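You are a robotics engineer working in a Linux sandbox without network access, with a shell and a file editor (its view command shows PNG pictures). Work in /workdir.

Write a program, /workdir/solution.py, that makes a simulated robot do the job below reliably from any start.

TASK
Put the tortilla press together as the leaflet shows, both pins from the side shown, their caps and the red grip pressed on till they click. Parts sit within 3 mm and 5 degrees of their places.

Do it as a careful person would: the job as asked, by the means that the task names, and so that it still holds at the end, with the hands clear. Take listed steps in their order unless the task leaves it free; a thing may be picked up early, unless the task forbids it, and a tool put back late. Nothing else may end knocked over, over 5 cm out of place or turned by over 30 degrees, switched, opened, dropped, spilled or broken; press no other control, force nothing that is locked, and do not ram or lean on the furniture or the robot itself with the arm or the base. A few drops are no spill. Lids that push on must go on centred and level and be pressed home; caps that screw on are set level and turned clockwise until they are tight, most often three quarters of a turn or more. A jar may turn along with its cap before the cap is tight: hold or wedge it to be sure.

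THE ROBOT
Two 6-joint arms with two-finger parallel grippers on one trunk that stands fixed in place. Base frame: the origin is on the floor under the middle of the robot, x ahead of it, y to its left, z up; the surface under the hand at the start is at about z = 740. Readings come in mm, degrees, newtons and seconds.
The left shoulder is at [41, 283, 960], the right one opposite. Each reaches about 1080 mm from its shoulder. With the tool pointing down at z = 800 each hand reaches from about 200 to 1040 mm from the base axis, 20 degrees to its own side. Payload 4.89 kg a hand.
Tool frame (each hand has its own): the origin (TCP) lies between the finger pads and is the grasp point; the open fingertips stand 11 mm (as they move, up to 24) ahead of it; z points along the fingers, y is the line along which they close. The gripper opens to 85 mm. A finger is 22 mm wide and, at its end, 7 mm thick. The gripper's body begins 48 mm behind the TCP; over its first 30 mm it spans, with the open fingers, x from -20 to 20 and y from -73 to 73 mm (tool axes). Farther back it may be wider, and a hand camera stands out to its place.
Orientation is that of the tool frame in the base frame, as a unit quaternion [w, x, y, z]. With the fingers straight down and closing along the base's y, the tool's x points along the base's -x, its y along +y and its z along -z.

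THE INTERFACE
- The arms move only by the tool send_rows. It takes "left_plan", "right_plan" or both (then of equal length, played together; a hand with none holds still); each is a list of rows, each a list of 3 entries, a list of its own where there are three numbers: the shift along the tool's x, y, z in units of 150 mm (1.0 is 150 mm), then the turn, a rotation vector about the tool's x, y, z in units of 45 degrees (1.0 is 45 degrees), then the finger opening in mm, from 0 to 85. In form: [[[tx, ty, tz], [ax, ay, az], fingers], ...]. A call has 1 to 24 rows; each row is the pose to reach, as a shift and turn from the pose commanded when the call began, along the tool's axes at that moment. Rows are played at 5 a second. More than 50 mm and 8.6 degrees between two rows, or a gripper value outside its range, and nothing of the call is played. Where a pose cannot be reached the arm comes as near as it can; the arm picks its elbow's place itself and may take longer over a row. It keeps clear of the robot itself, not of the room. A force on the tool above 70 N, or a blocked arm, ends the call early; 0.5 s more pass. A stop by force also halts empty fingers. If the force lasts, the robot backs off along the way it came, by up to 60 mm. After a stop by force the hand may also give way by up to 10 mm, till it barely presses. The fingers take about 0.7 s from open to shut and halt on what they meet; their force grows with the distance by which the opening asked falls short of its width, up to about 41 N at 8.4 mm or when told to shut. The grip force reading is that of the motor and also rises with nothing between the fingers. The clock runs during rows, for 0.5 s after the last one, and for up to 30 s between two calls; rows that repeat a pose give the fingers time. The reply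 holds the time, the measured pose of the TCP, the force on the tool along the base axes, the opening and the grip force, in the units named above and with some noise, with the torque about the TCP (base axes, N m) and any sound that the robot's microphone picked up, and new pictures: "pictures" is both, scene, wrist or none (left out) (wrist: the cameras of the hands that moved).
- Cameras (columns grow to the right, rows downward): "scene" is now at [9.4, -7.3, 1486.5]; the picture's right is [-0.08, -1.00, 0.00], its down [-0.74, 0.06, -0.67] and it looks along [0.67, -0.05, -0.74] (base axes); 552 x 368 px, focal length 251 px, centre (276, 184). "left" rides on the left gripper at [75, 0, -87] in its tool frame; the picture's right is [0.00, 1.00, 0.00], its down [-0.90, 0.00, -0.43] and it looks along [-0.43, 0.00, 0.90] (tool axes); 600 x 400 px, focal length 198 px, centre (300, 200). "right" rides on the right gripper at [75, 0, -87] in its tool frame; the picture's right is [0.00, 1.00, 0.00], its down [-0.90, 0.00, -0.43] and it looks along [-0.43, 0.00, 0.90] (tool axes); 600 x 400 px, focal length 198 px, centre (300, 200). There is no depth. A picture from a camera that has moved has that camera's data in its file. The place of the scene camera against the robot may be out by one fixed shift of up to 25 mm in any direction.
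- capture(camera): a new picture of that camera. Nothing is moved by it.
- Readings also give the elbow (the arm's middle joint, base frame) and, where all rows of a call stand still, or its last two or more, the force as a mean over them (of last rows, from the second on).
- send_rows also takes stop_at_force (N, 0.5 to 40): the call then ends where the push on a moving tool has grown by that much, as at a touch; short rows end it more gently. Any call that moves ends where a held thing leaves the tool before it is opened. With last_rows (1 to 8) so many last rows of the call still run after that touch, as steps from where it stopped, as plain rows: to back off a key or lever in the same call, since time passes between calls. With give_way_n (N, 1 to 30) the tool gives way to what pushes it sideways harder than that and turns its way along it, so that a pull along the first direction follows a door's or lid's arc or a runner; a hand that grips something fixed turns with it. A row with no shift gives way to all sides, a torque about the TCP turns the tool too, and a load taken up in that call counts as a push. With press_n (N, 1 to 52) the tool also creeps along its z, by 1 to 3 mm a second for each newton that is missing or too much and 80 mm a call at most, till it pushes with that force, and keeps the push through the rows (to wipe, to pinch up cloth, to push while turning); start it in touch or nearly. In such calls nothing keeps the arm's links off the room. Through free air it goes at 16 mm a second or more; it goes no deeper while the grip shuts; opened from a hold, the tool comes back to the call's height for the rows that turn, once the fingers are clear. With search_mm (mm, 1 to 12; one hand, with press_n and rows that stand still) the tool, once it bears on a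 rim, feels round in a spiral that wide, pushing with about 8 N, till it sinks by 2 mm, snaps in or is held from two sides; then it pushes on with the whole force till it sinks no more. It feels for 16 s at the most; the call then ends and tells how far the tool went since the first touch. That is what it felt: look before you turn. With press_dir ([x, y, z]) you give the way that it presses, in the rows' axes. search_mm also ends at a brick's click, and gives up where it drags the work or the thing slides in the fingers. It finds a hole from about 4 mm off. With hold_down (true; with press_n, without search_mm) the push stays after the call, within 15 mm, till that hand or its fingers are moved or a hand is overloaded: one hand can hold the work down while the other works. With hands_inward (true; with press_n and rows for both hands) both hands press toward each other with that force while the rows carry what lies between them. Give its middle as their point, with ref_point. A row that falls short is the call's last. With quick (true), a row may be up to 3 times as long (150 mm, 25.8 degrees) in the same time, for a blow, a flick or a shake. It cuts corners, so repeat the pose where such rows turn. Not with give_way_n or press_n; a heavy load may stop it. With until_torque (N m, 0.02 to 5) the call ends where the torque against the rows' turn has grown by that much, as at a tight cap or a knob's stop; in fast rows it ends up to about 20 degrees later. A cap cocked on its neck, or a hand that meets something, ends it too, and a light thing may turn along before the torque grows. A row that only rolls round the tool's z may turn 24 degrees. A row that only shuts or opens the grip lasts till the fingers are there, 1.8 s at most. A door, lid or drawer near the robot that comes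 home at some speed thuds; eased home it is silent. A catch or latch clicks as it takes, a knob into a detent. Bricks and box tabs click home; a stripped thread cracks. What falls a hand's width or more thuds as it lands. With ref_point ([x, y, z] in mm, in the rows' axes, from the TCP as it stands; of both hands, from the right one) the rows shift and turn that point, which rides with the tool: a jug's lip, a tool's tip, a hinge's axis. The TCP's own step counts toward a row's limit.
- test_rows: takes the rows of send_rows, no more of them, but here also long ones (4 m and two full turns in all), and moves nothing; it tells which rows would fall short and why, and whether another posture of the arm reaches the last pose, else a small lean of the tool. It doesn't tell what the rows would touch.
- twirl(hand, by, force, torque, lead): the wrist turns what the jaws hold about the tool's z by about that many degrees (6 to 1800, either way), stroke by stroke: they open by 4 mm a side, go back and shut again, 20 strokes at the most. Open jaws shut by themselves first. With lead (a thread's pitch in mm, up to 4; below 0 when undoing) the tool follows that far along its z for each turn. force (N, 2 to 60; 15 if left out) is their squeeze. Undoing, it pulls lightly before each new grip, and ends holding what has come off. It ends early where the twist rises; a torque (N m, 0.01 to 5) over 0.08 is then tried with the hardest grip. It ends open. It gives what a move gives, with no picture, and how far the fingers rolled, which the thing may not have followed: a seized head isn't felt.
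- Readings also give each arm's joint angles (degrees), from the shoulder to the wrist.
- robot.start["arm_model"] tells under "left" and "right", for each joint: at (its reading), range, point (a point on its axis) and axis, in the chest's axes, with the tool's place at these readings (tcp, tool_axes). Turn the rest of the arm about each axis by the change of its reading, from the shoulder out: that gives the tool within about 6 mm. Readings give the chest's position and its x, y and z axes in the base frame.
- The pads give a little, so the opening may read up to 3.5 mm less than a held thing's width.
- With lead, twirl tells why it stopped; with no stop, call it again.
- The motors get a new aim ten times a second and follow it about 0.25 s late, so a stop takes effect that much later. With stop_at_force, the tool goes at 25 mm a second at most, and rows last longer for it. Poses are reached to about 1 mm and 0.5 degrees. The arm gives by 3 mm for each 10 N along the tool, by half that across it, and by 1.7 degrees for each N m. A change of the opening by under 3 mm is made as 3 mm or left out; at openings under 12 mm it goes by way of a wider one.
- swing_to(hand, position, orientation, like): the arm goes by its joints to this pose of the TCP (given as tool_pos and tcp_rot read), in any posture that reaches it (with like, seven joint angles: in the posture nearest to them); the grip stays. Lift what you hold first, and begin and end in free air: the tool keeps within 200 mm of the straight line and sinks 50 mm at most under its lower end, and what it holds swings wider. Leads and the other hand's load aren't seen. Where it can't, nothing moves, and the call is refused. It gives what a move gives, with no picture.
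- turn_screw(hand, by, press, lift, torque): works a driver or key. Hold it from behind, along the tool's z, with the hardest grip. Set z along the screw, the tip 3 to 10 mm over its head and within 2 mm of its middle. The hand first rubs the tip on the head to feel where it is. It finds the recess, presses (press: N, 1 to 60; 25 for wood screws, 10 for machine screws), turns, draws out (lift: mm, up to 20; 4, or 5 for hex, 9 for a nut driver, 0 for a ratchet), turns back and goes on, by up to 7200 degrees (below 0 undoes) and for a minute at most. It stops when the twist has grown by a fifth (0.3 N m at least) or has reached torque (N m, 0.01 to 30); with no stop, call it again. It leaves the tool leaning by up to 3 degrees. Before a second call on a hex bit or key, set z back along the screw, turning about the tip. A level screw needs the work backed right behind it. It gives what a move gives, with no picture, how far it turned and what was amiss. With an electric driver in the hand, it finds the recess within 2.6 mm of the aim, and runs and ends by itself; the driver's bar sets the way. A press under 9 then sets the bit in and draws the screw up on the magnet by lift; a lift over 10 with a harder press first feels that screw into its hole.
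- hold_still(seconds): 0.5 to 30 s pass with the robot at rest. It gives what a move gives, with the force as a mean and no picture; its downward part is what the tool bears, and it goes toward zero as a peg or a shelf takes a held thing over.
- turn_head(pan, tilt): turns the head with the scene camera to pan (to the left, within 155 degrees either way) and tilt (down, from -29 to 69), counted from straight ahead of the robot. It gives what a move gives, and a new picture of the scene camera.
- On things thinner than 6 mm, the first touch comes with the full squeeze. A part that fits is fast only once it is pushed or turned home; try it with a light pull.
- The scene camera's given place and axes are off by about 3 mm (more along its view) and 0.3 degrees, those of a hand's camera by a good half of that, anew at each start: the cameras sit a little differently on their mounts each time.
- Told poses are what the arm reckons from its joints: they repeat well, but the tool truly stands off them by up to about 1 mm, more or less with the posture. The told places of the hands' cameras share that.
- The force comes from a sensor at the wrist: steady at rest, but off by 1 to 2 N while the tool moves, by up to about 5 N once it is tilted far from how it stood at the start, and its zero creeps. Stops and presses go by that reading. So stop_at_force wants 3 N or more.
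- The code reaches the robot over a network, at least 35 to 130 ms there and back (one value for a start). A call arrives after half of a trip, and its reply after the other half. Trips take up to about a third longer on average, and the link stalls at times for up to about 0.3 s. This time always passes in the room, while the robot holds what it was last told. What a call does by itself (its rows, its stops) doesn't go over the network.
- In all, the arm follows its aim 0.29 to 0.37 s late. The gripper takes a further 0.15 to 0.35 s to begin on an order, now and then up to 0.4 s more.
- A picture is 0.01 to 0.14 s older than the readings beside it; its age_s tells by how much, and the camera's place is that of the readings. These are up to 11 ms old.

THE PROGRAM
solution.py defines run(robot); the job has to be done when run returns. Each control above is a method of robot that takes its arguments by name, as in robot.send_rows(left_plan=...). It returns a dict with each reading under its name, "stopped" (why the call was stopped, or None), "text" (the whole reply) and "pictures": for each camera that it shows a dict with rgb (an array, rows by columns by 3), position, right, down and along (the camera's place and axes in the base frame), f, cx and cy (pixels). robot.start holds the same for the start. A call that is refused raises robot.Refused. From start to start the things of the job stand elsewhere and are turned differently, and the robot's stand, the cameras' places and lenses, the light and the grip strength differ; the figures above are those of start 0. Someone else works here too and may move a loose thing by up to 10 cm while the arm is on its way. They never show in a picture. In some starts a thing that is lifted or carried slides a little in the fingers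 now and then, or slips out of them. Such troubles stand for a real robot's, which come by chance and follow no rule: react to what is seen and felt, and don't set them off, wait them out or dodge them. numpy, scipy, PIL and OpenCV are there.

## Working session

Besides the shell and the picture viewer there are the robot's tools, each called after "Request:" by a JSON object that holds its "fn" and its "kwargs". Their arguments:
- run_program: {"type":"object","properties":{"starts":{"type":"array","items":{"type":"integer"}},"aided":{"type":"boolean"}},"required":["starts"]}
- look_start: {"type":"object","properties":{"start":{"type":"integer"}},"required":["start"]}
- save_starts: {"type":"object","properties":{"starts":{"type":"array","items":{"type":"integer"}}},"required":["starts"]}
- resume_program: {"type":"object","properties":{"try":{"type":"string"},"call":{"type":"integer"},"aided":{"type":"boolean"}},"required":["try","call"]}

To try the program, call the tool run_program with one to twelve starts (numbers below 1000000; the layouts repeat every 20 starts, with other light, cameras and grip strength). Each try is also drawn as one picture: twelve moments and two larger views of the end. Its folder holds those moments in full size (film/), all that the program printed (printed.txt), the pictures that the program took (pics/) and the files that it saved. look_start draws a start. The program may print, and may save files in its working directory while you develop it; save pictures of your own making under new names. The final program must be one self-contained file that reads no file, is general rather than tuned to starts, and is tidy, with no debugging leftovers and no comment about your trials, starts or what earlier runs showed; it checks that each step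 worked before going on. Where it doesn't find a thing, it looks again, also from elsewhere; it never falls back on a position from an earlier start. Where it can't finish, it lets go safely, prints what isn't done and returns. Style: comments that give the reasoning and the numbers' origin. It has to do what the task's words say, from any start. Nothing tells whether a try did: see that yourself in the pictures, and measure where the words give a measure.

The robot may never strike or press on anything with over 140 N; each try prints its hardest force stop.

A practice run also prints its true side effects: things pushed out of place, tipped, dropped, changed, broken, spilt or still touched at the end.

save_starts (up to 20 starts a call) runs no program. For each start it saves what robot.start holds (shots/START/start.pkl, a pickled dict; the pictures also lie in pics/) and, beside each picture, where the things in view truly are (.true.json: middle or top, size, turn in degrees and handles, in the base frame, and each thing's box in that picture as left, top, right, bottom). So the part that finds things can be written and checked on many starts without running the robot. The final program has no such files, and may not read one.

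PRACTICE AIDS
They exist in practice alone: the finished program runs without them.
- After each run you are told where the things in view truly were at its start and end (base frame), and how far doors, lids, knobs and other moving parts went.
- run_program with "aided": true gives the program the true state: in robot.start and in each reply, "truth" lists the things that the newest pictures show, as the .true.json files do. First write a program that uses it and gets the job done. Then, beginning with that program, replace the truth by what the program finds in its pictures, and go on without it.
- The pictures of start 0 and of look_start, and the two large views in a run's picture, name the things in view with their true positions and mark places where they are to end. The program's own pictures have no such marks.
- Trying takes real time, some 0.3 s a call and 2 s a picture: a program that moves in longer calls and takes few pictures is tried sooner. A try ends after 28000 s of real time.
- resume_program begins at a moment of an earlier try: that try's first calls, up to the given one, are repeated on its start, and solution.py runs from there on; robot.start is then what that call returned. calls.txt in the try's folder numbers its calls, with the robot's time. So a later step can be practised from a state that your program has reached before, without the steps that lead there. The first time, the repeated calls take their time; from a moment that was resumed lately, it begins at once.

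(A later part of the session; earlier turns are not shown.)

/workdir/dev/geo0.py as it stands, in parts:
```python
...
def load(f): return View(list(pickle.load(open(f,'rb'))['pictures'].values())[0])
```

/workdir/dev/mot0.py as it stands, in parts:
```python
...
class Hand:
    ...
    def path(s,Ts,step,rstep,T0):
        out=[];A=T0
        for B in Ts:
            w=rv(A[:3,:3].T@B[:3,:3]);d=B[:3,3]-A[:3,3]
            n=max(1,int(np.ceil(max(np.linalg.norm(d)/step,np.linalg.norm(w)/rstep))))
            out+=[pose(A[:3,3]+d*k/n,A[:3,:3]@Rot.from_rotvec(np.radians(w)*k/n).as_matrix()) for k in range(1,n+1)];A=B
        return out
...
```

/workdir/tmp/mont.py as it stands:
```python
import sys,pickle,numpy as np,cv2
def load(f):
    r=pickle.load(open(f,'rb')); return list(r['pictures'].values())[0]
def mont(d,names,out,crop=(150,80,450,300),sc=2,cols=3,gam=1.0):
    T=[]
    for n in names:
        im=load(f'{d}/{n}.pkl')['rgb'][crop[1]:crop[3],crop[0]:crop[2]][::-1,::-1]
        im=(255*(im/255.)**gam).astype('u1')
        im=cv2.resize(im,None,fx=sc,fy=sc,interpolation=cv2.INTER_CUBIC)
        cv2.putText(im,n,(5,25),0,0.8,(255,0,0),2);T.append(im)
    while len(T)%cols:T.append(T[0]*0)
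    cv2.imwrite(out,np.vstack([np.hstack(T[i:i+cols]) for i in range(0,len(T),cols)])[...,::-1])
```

```bash
cd /workdir; cut -c1-260 runs/011_start0/printed.txt | head -40; tail -12 runs/010_start0/calls.txt; ls runs/010_start0/film; python -c "
import sys;sys.path.insert(0,'tmp')
from mont import *
mont('runs/010_start0',['c0','c1','c2','c3','c4','c5'],'tmp/b.png',crop=(180,120,420,320),sc=2,cols=3,gam=.6)"
```

```text
snap v0 cam-nominal: base [ 0.89 -0.68  1.4 ] tool [ 0.35 -1.06 -1.4 ]
snap v1 cam-nominal: base [ 0.79 -0.98  2.  ] tool [ 0.67 -1.07 -2.  ]
grip right p [ 586.7 -302.4  780.3] err [ 0.48 -0.66  0.3 ] [-0.    0.   -0.03] F [-0.4  0.   0. ] M [ 0.04 -0.04  0.01] gap 16.0 40.4 None []
lifted right p [ 586.  -301.3  869.6] err [-0.22  0.44 -0.4 ] [-0.    0.   -0.03] F [ 0.2  0.2 -2.2] M [-0.02  0.03 -0.02] gap 16.0 40.8 None []
obs left p [808.7  68.1 830. ] err [-0.84  0.99  0.  ] [-0.33  0.14 -0.12] F [ 0.5 -0.2  0.9] M [0.   0.09 0.  ] gap 85.0 0.1 None []
snap v2 cam-nominal: base [ 0.83 -0.79  1.56] tool [-0.72 -0.88 -1.56]
snap v3 cam-nominal: base [-0.18 -0.27 -0.38] tool [-0.25 -0.22  0.38]
{'name': 'press lever', 'centre': [721.0, -45.0, 824.0], 'size': [22.0, 20.0, 225.0], 'yaw': -82.0, 'tilt': 90, 'foot_top_z': [813.0, 834.0]} [-0.27 -1.28 84.  ]
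set right p [736.6 -43.1 816.8] err [0. 0. 0.] [ 0. -0.  0.] F [ 0.1 -0.2  0.5] M [ 0.03  0.09 -0.01] gap 16.0 41.4 stopped in row 12 (right hand): the force on the tool changed by as much as was asked; the commanded pose now lies on the row's line, as far alo
[-0.44  0.14 -1.8 ]
open right p [736.6 -43.1 816.8] err [0. 0. 0.] [-0.11 -0.01  0.  ] F [ 0.2 -0.5 -0.1] M [0.07 0.01 0.01] gap 30.4 0.1 None []
snap v4 cam-nominal: base [ 1.03 -0.79  1.46] tool [-0.92 -0.91 -1.46]
snap v5 cam-nominal: base [-0.28 -0.27 -0.48] tool [-0.23 -0.32  0.48]
{'name': 'press lever', 'centre': [721.0, -45.0, 797.0], 'size': [22.0, 20.0, 225.0], 'yaw': -82.0, 'tilt': 90, 'foot_top_z': [787.0, 807.0]} [-0.27 -1.28 57.  ]
snap w0 cam-nominal: base [ 0.94 -0.71  1.91] tool [-0.55  1.03 -1.91]
snap w1 cam-nominal: base [ 0.92 -0.87  1.82] tool [-0.72  1.04 -1.82]
grip right p [ 833.4 -293.7  772.7] err [ 0.08  0.15 -0.3 ] [ 0.16 -0.01 -0.08] F [0.1 0.8 0. ] M [-0.11 -0.04  0.  ] gap 18.3 40.6 None []
snap w2 cam-nominal: base [ 0.8  -0.76  1.79] tool [-0.86  0.7  -1.79]
snap w3 cam-nominal: base [-0.18 -0.27 -0.58] tool [-0.25 -0.22  0.58]
{'name': 'hinge pin', 'centre': [831.0, -101.0, 797.0], 'size': [16.0, 18.0, 72.0], 'yaw': -156.0, 'tilt': 90, 'foot_top_z': [789.0, 805.0]} [ 69.47 100.57  57.  ]
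x77 right p [ 833.3 -120.7  814.6] err [-0.65 -0.39 -0.4 ] [0.08 0.09 0.04] F [ 0.4 -0.6 -1. ] M [0.09 0.04 0.  ] gap 18.3 40.7 None []
x72 right p [ 833.2 -115.5  814.9] err [-0.1  -0.15 -0.1 ] [0.08 0.09 0.04] F [ 0.  -0.2 -1.1] M [ 0.04 -0.01 -0.01] gap 18.3 40.5 None []
x66 right p [ 832.3 -110.   814.6] err [-0.23 -0.6  -0.4 ] [0.08 0.09 0.04] F [ 0.  -0.8 -1.1] M [ 0.11 -0.02 -0.01] gap 18.3 40.8 None []
x60 right p [ 831.9 -103.5  814.4] err [ 0.15 -0.05 -0.6 ] [0.08 0.09 0.04] F [ 0.2 -0.4 -0.5] M [0.08 0.02 0.01] gap 17.9 40.7 None []
x45 right p [830.  -88.9 814.9] err [ 0.18 -0.32 -0.1 ] [0.16 0.01 0.04] F [ 0.2 -0.9 -1.1] M [0.14 0.07 0.  ] gap 17.9 40.3 None []
x35 right p [828.5 -79.1 814.3] err [-0.02 -0.44 -0.7 ] [0.14 0.33 0.04] F [-0.4 -1.9 -0.6] M [ 0.18 -0.05  0.07] gap 17.9 40.8 None []
x28 right p [828.2 -74.9 814.1] err [0. 0. 0.] [ 0.  0. -0.] F [-0.7 -0.9 -1.7] M [ 0.11 -0.09  0.03] gap 17.9 40.8 stopped in row 6 (right hand): the force on the tool changed by as much as was asked (hand on the other arm); the commanded pose now lies on the
x24 right p [827.6 -71.5 814.1] err [0. 0. 0.] [-0.  0.  0.] F [-0.7 -0.8 -0.8] M [ 0.09 -0.12  0.  ] gap 17.9 41.1 stopped in row 6 (right hand): the force on the tool changed by as much as was asked (hand on the other arm); the commanded pose now lies on the
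x22 right p [827.  -69.1 814.4] err [0. 0. 0.] [-0.  0. -0.] F [ 0.4 -0.2 -0.8] M [0.01 0.03 0.  ] gap 17.9 41.2 stopped in row 5 (right hand): the force on the tool changed by as much as was asked (hand on the other arm); the commanded pose now lies on the ro
snap w4 cam-nominal: base [ 0.8  -1.32  1.71] tool [-1.38  0.62 -1.74]
snap w5 cam-nominal: base [-0.71 -0.35 -0.75] tool [-0.22 -0.76  0.75]
open right p [827.1 -69.3 814.5] err [ 0.1 -0.2  0.1] [-0.  0. -0.] F [ 0.2 -0.1 -0.4] M [ 0.03  0.01 -0.01] gap 28.5 0.1 None []
100 168.6 s send_rows
101 169.9 s send_rows
102 171.2 s send_rows
103 171.3 s capture
104 171.4 s capture
105 174.1 s send_rows
106 176.4 s send_rows
107 177.9 s send_rows
108 179.2 s send_rows
109 179.3 s capture
110 179.4 s capture
111 179.5 s capture
00_102s.png
01_108s.png
02_115s.png
03_122s.png
04_130s.png
05_138s.png
06_138s.png
07_145s.png
08_153s.png
09_162s.png
10_171s.png
11_180s.png
```

View /workdir/runs/011_start0/film.png

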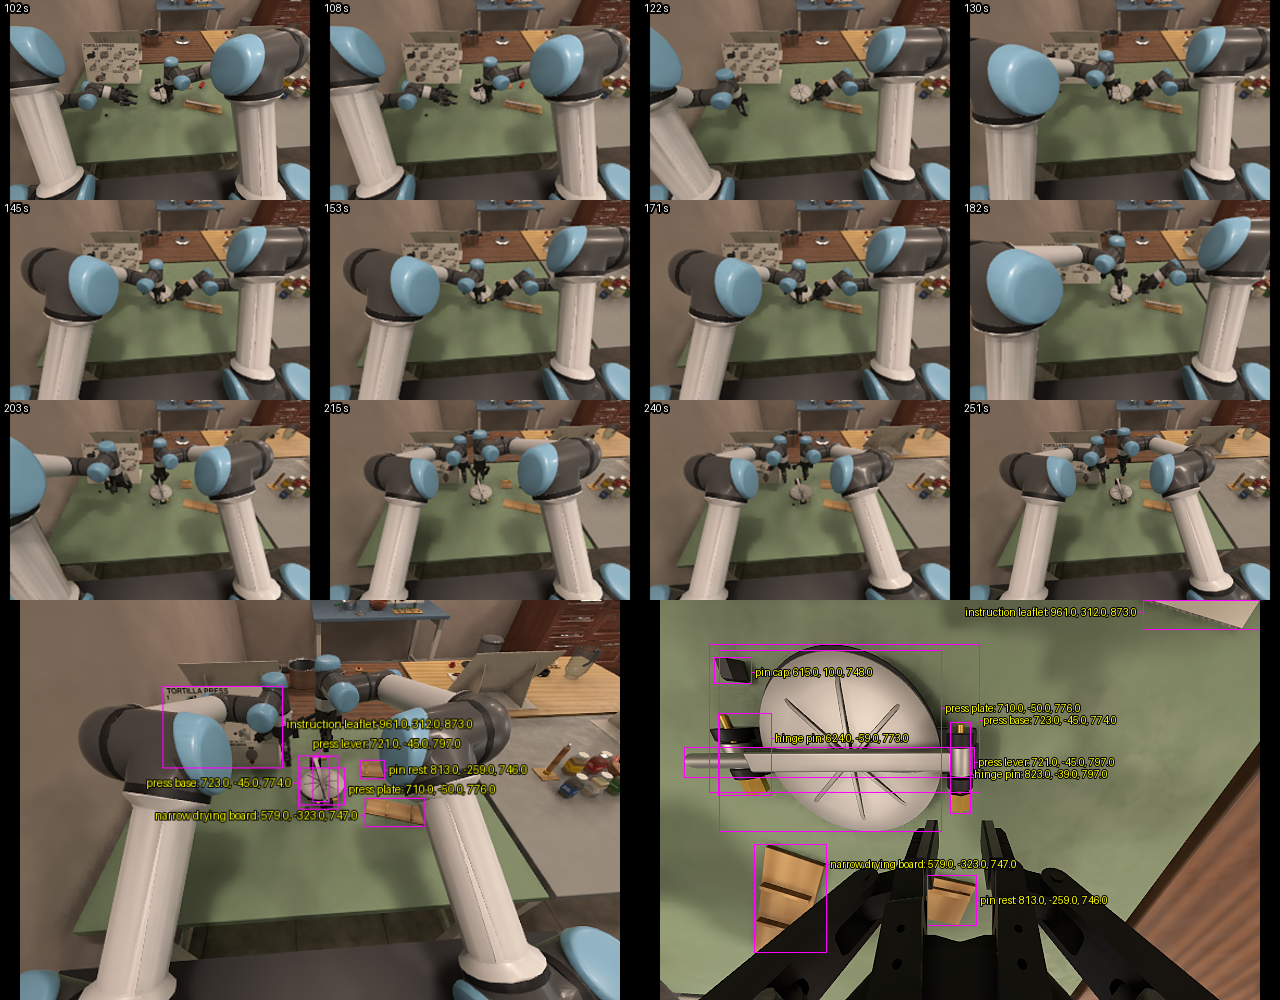

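```bash
cd /workdir; ls runs/011_start0 runs/011_start0/pics runs/011_start0/film; sed -n '95,120p' runs/011_start0/calls.txt; python -c "
import sys;sys.path.insert(0,'tmp')
from mont import *
mont('runs/011_start0',['v0','v1','v2','v3','v4','v5','w2','w3','w5'],'tmp/a.png',crop=(50,20,550,360),sc=1,cols=3,gam=.6)"
```

```text
runs/011_start0:
calls.txt
film
film.png
pics
printed.txt
solution.py
v0.pkl
v1.pkl
v2.pkl
v3.pkl
v4.pkl
v5.pkl
w0.pkl
w1.pkl
w2.pkl
w3.pkl
w4.pkl
w5.pkl

runs/011_start0/film:
00_102s.png
01_108s.png
02_122s.png
03_130s.png
04_145s.png
05_153s.png
06_171s.png
07_182s.png
08_203s.png
09_215s.png
10_240s.png
11_251s.png

runs/011_start0/pics:
139_left.json
139_left.png
145_right.json
145_right.png
149_right.json
149_right.png
157_right.json
157_right.png
158_left.json
158_left.png
159_right.json
159_right.png
164_right.json
164_right.png
165_left.json
165_left.png
166_right.json
166_right.png
168_right.json
168_right.png
171_right.json
171_right.png
177_right.json
177_right.png
178_left.json
178_left.png
179_right.json
179_right.png
190_right.json
190_right.png
191_left.json
191_left.png
95 162.2 s send_rows
96 163.5 s send_rows
97 164.8 s send_rows
98 166.1 s send_rows
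99 167.3 s send_rows
100 168.6 s send_rows
101 169.9 s send_rows
102 171.2 s send_rows
103 171.3 s capture
104 171.4 s capture
105 174.1 s send_rows
106 176.8 s send_rows
107 178.5 s send_rows
108 179.8 s send_rows
109 179.9 s capture
110 179.9 s capture
111 180.1 s capture
112 182.0 s send_rows
113 183.3 s send_rows
114 186.4 s send_rows
115 191.2 s send_rows
116 191.3 s capture
117 192.9 s send_rows
118 194.8 s send_rows
119 194.8 s capture
120 197.2 s send_rows
```

View /workdir/tmp/a.png

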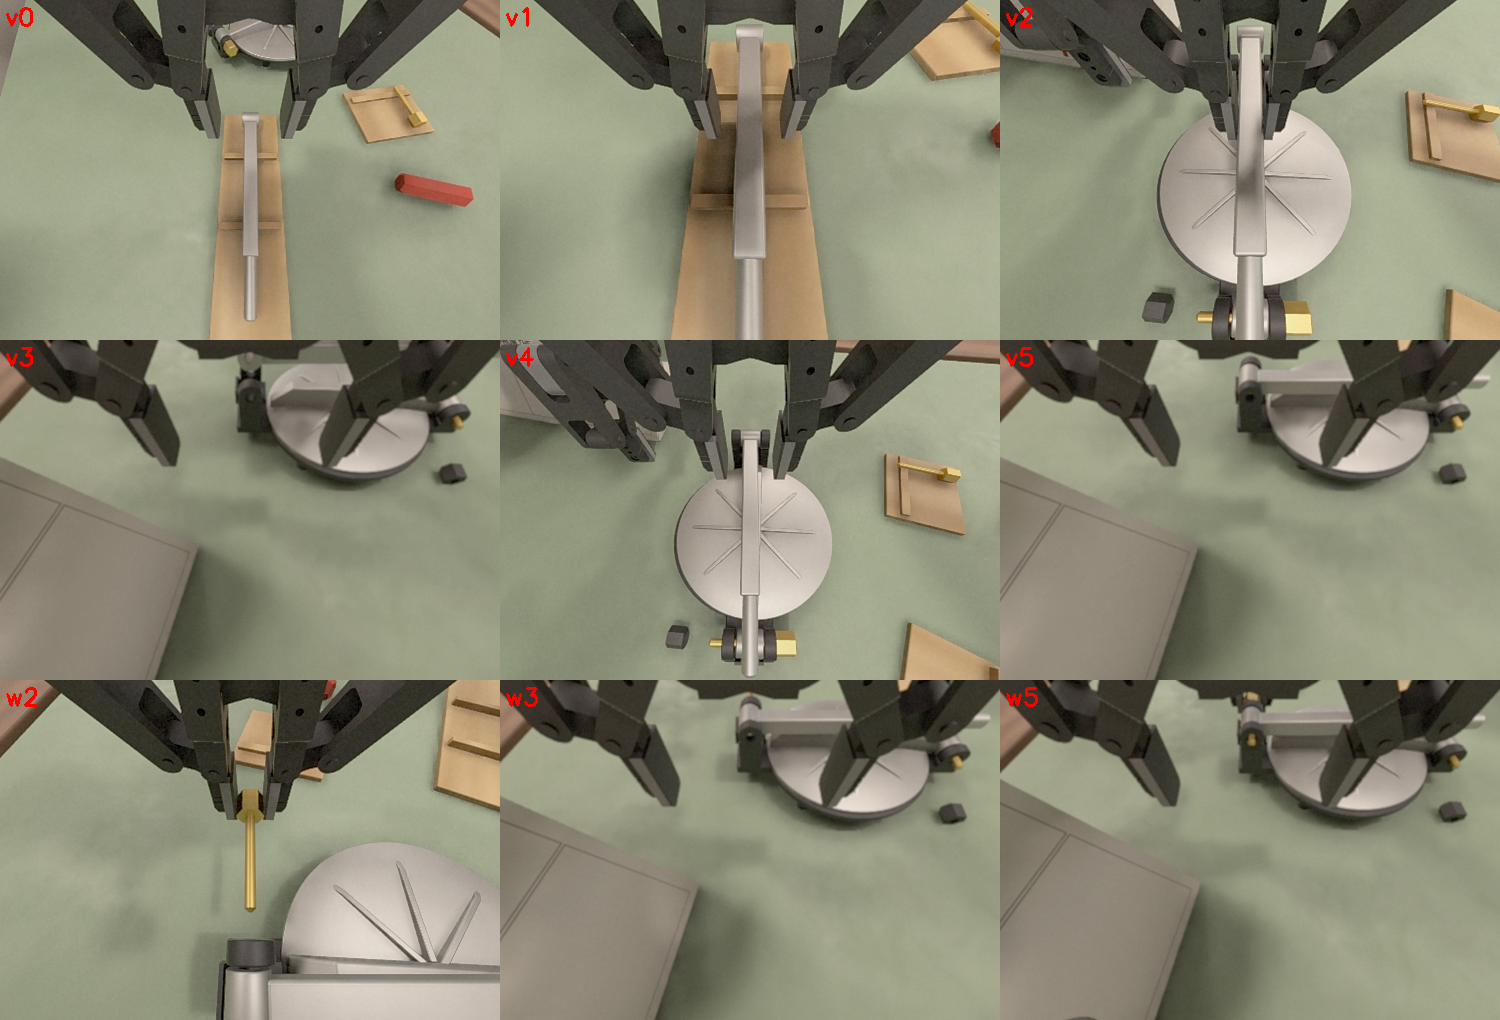

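View /workdir/tmp/b.png

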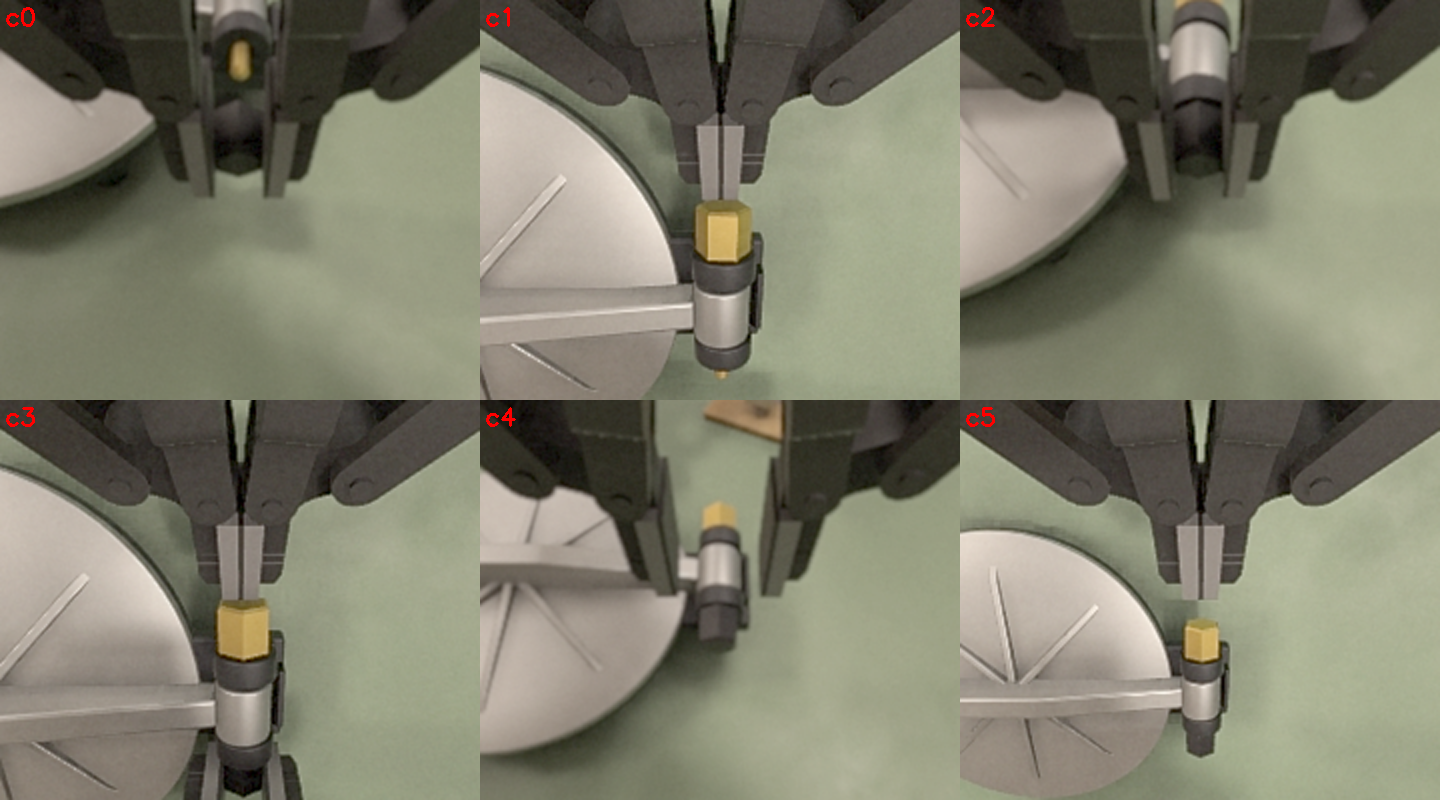

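```bash
cd /workdir; cat > tmp/col.py <<'E'
import json,numpy as np,cv2,pickle
import matplotlib
E
python -c "import matplotlib" 2>&1; cat > dev/data.py <<'E'
import json,numpy as np,pickle
def start(s):
    th={}
    for c in ['scene','left','right']:
        for t in json.load(open(f'/workdir/shots/{s}/pics/000_{c}.true.json'))['things']: th[(t['name'],tuple(t['centre']))]=t
    return pickle.load(open(f'/workdir/shots/{s}/start.pkl','rb')),list(th.values())
E
cat > tmp/col.py <<'E'
import sys;sys.path.insert(0,'dev')
from data import *
import cv2
np.set_printoptions(precision=2,suppress=True,linewidth=160)
S={}
for s in range(20):
    st,th=start(s)
    for c in('left','right'):
        p=st['pictures'][c];lin=(cv2.GaussianBlur(p['rgb'].astype('f4'),(0,0),.6)/255)**2.2+.002
        def at(P):
            d=np.array(P,float)-p['position'];z=d@p['along'];u=p['cx']-.5+p['f']*(d@p['right'])/z;v=p['cy']-.5+p['f']*(d@p['down'])/z
            if 0<u<599 and 0<v<225: return np.log(lin[int(round(v)),int(round(u))])
        tb=[at([x,y,740]) for x in range(350,800,20) for y in range(-400,400,20)];tb=np.median([t for t in tb if t is not None],0)
        f=lambda q:(q[0]-q[1],q[2]-q[1],q.mean())
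        S.setdefault('table abs',[]).append(f(tb))
        for t in th:
            a=np.radians(t['yaw']);ex=np.array([np.cos(a),np.sin(a),0]);ey=np.array([-ex[1],ex[0],0]);C=np.array(t['centre'])
            pts={'press base':[C+[0,0,-11]+ex*i for i in(-50,0,50)],'press plate':[C+[0,0,-8]+ex*i+ey*j for i in(-50,50) for j in(-30,30)],'press lever':[C+ey*j+[0,0,4] for j in(-80,0,60)],
             'hinge pin':[C+ex*27+[0,0,3]],'lever grip':[C],'pin cap':[C],'narrow drying board':[C+ey*28+ex*i+[0,0,3] for i in(-100,100)],'pin rest':[C+ex*20+[0,0,1]]}.get(t['name'],[])
            for P in pts:
                q=at(P)
                if q is not None:S.setdefault(t['name'],[]).append(f(q-tb))
for k,v in S.items():
    v=np.array(v);print(k,len(v));print(np.percentile(v,[0,5,50,95,100],axis=0).T)
E
python tmp/col.py
```

```text
Traceback (most recent call last):
  File "<string>", line 1, in <module>
    import matplotlib
ModuleNotFoundError: No module named 'matplotlib'
table abs 40
[[-0.25 -0.18 -0.05  0.05  0.1 ]
 [-0.88 -0.82 -0.7  -0.55 -0.5 ]
 [-2.56 -2.01 -1.65 -1.16 -1.1 ]]
press base 100
[[ 0.15  0.22  0.29  0.34  0.44]
 [ 0.42  0.46  0.52  0.58  0.63]
 [-2.79 -2.72 -2.17 -1.63 -1.25]]
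press plate 122
[[-0.02  0.21  0.3   0.38  0.47]
 [ 0.29  0.34  0.41  0.47  0.59]
 [-1.09 -0.46  0.15  1.23  1.62]]
press lever 92
[[0.04 0.16 0.26 0.32 0.38]
 [0.35 0.4  0.48 0.53 0.6 ]
 [0.24 0.44 0.86 1.44 1.75]]
pin cap 41
[[ 0.09  0.13  0.29  0.36  0.46]
 [ 0.    0.27  0.44  0.56  0.59]
 [-3.71 -3.56 -2.76 -2.17 -2.08]]
narrow drying board 64
[[ 0.53  0.65  0.75  0.85  0.9 ]
 [-0.62 -0.56 -0.41 -0.26 -0.15]
 [-0.34 -0.23  0.07  0.58  0.9 ]]
hinge pin 39
[[ 0.11  0.27  0.67  1.16  1.2 ]
 [-2.36 -2.32 -1.08 -0.7  -0.11]
 [-1.98 -1.68  0.08  0.73  0.97]]
pin rest 22
[[ 0.63  0.66  0.7   0.76  0.76]
 [-0.48 -0.46 -0.36 -0.24 -0.12]
 [-0.36 -0.27  0.2   0.37  0.49]]
lever grip 16
[[ 2.55  2.56  2.69  2.93  2.96]
 [-0.17 -0.16  0.08  0.15  0.2 ]
 [-3.02 -2.66 -1.31 -0.71 -0.66]]
```

```bash
cd /workdir; cat > tmp/feat.py <<'E'
import sys;sys.path.insert(0,'tmp')
from mont import *
rows=[]
for f,crop in(('runs/004_start0/p0',(240,150,360,250)),('runs/004_start0/p2',(240,150,360,250)),('runs/011_start0/w1',(240,130,360,260)),('runs/004_start0/c0',(270,175,330,225)),('runs/004_start0/c1',(270,175,330,225))):
    im=load(f+'.pkl')['rgb'];lin=(im.astype('f4')/255)**2.2+.002
    tb=np.median(lin[:200].reshape(-1,3),0);q=np.log(lin/tb)[crop[1]:crop[3],crop[0]:crop[2]]
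    g=lambda x,lo,hi:np.dstack([np.clip((x-lo)/(hi-lo),0,1)*255]*3).astype('u1')
    T=[im[crop[1]:crop[3],crop[0]:crop[2]],g(q[...,0]-q[...,1],-.2,1.3),g(q[...,2]-q[...,1],-1.8,.7),g(q.mean(2),-4.5,0.5)]
    rows.append(np.hstack([cv2.resize(t,(336,280),interpolation=cv2.INTER_CUBIC) for t in T]))
cv2.imwrite('tmp/a.png',np.vstack(rows)[...,::-1])
E
python tmp/feat.py
```

```text
(no output)
```

View /workdir/tmp/a.png

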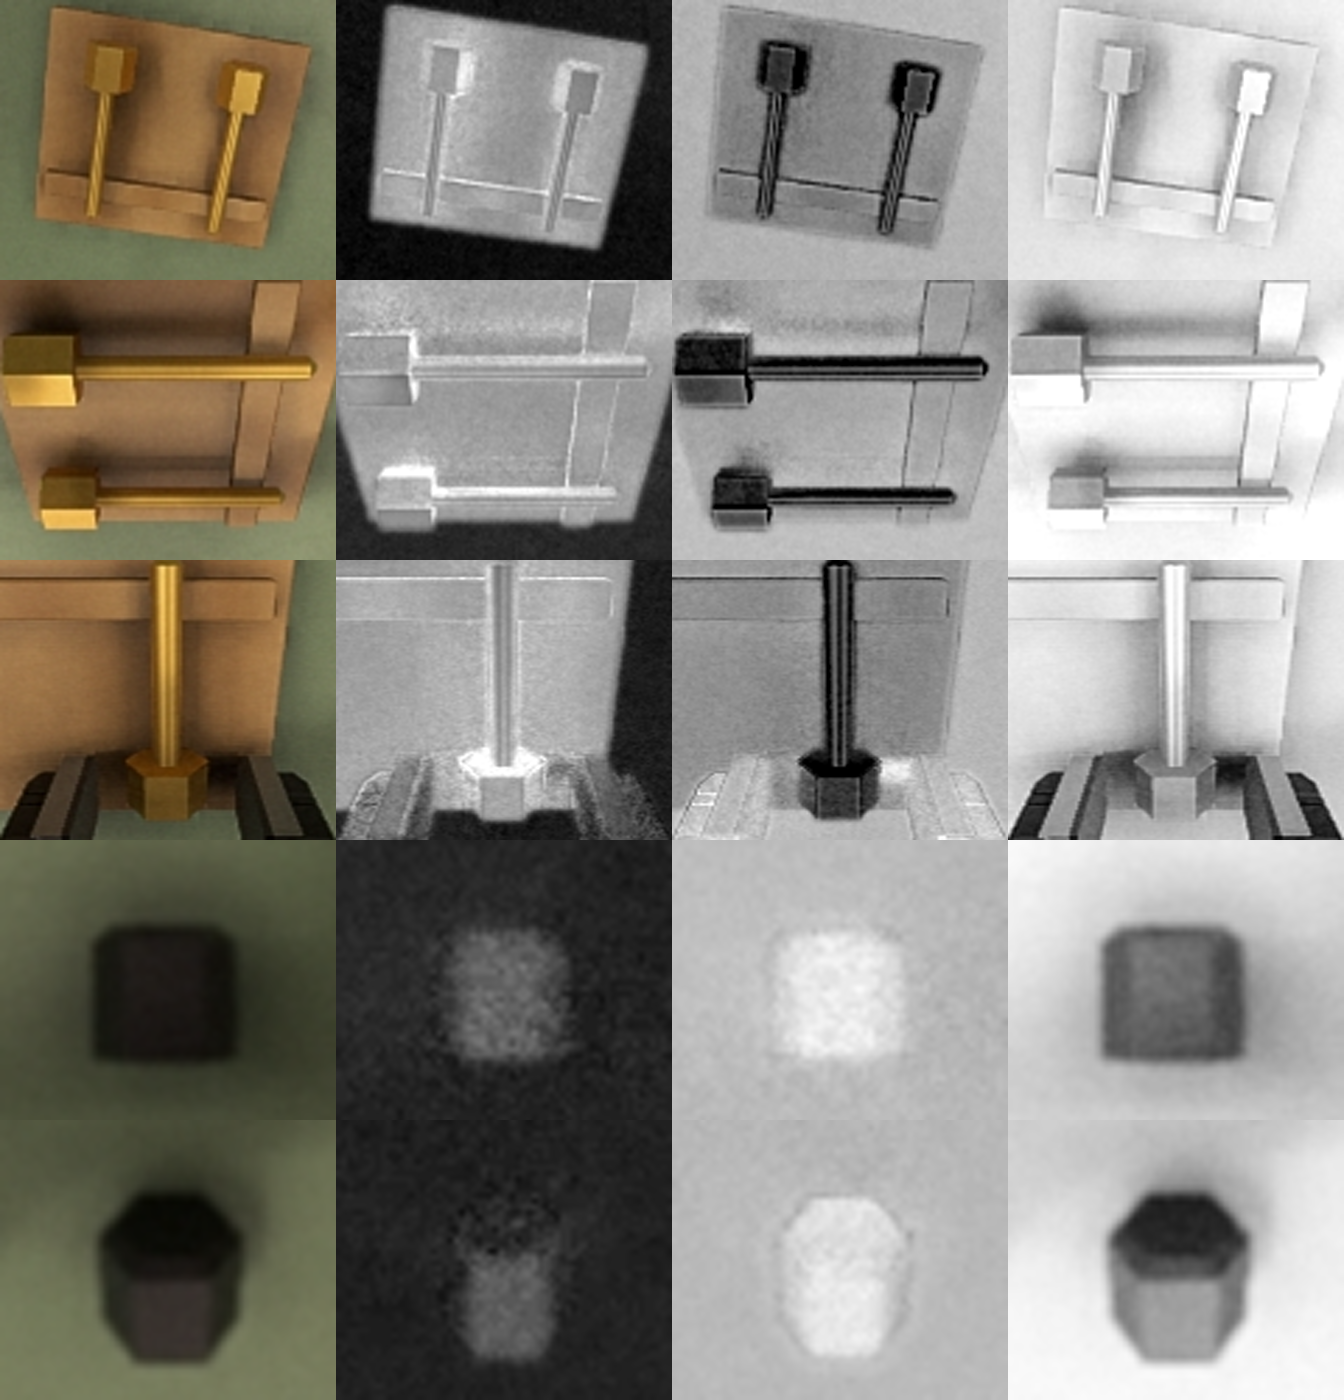

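```bash
cd /workdir; cat > tmp/feat.py <<'E'
import sys;sys.path.insert(0,'tmp');sys.path.insert(0,'dev')
from mont import *
from data import *
T=[]
for f,crop in(('runs/004_start0/c0',(275,180,325,220)),('runs/004_start0/c1',(275,180,325,220)),('runs/004_start0/c2',(275,180,325,220)),('runs/011_start0/v2',(370,30,420,70))):
    im=load(f+'.pkl')['rgb'][crop[1]:crop[3],crop[0]:crop[2]]
    print(np.sort(im.mean(2).ravel())[[0,10,50,100,200]])
    T.append(cv2.resize(np.clip(im*4.,0,255).astype('u1'),(400,320),interpolation=cv2.INTER_CUBIC))
R=[np.hstack(T)]
for ss in((0,1),(5,7),(12,16)):
    T=[]
    for s in ss:
        st,th=start(s)
        for c in('left','right'):
            im=st['pictures'][c]['rgb'][220:300,170:270]
            T.append(cv2.resize((255*(im/255)**.6).astype('u1'),(400,320),interpolation=cv2.INTER_CUBIC))
    R.append(np.hstack(T))
cv2.imwrite('tmp/a.png',np.vstack(R)[...,::-1])
E
python tmp/feat.py; ls runs/009_start0 runs/006_start0 runs/008_start0
```

```text
[14.         15.33333333 16.33333333 18.66666667 21.        ]
[ 6.33333333  7.          8.66666667  9.66666667 17.        ]
[ 9.33333333 11.33333333 12.66666667 13.33333333 14.33333333]
[11.         12.66666667 15.         16.66666667 20.66666667]
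runs/006_start0:
calls.txt
film
film.png
m0.pkl
m1.pkl
m2.pkl
n0.pkl
n1.pkl
n2.pkl
n3.pkl
n4.pkl
n5.pkl
n6.pkl
p0.pkl
p1.pkl
p2.pkl
p3.pkl
p4.pkl
p50.pkl
p51.pkl
p52.pkl
p53.pkl
p54.pkl
p6.pkl
pics
printed.txt
r0.pkl
r1.pkl
r2.pkl
r3.pkl
solution.py

runs/008_start0:
c0.pkl
c1.pkl
c2.pkl
c3.pkl
c4.pkl
calls.txt
film
film.png
pics
printed.txt
r0.pkl
r1.pkl
r2.pkl
r3.pkl
s2.pkl
solution.py

runs/009_start0:
calls.txt
film
film.png
k0_0.pkl
k0_1.pkl
k0_2.pkl
k0_3.pkl
k1_0.pkl
k1_1.pkl
k1_2.pkl
k1_3.pkl
k2_0.pkl
k2_1.pkl
k2_2.pkl
k2_3.pkl
k3_0.pkl
k3_1.pkl
k3_2.pkl
k3_3.pkl
k4_0.pkl
k4_1.pkl
k4_2.pkl
k4_3.pkl
k5_0.pkl
k5_1.pkl
k5_2.pkl
k5_3.pkl
pics
printed.txt
solution.py
```

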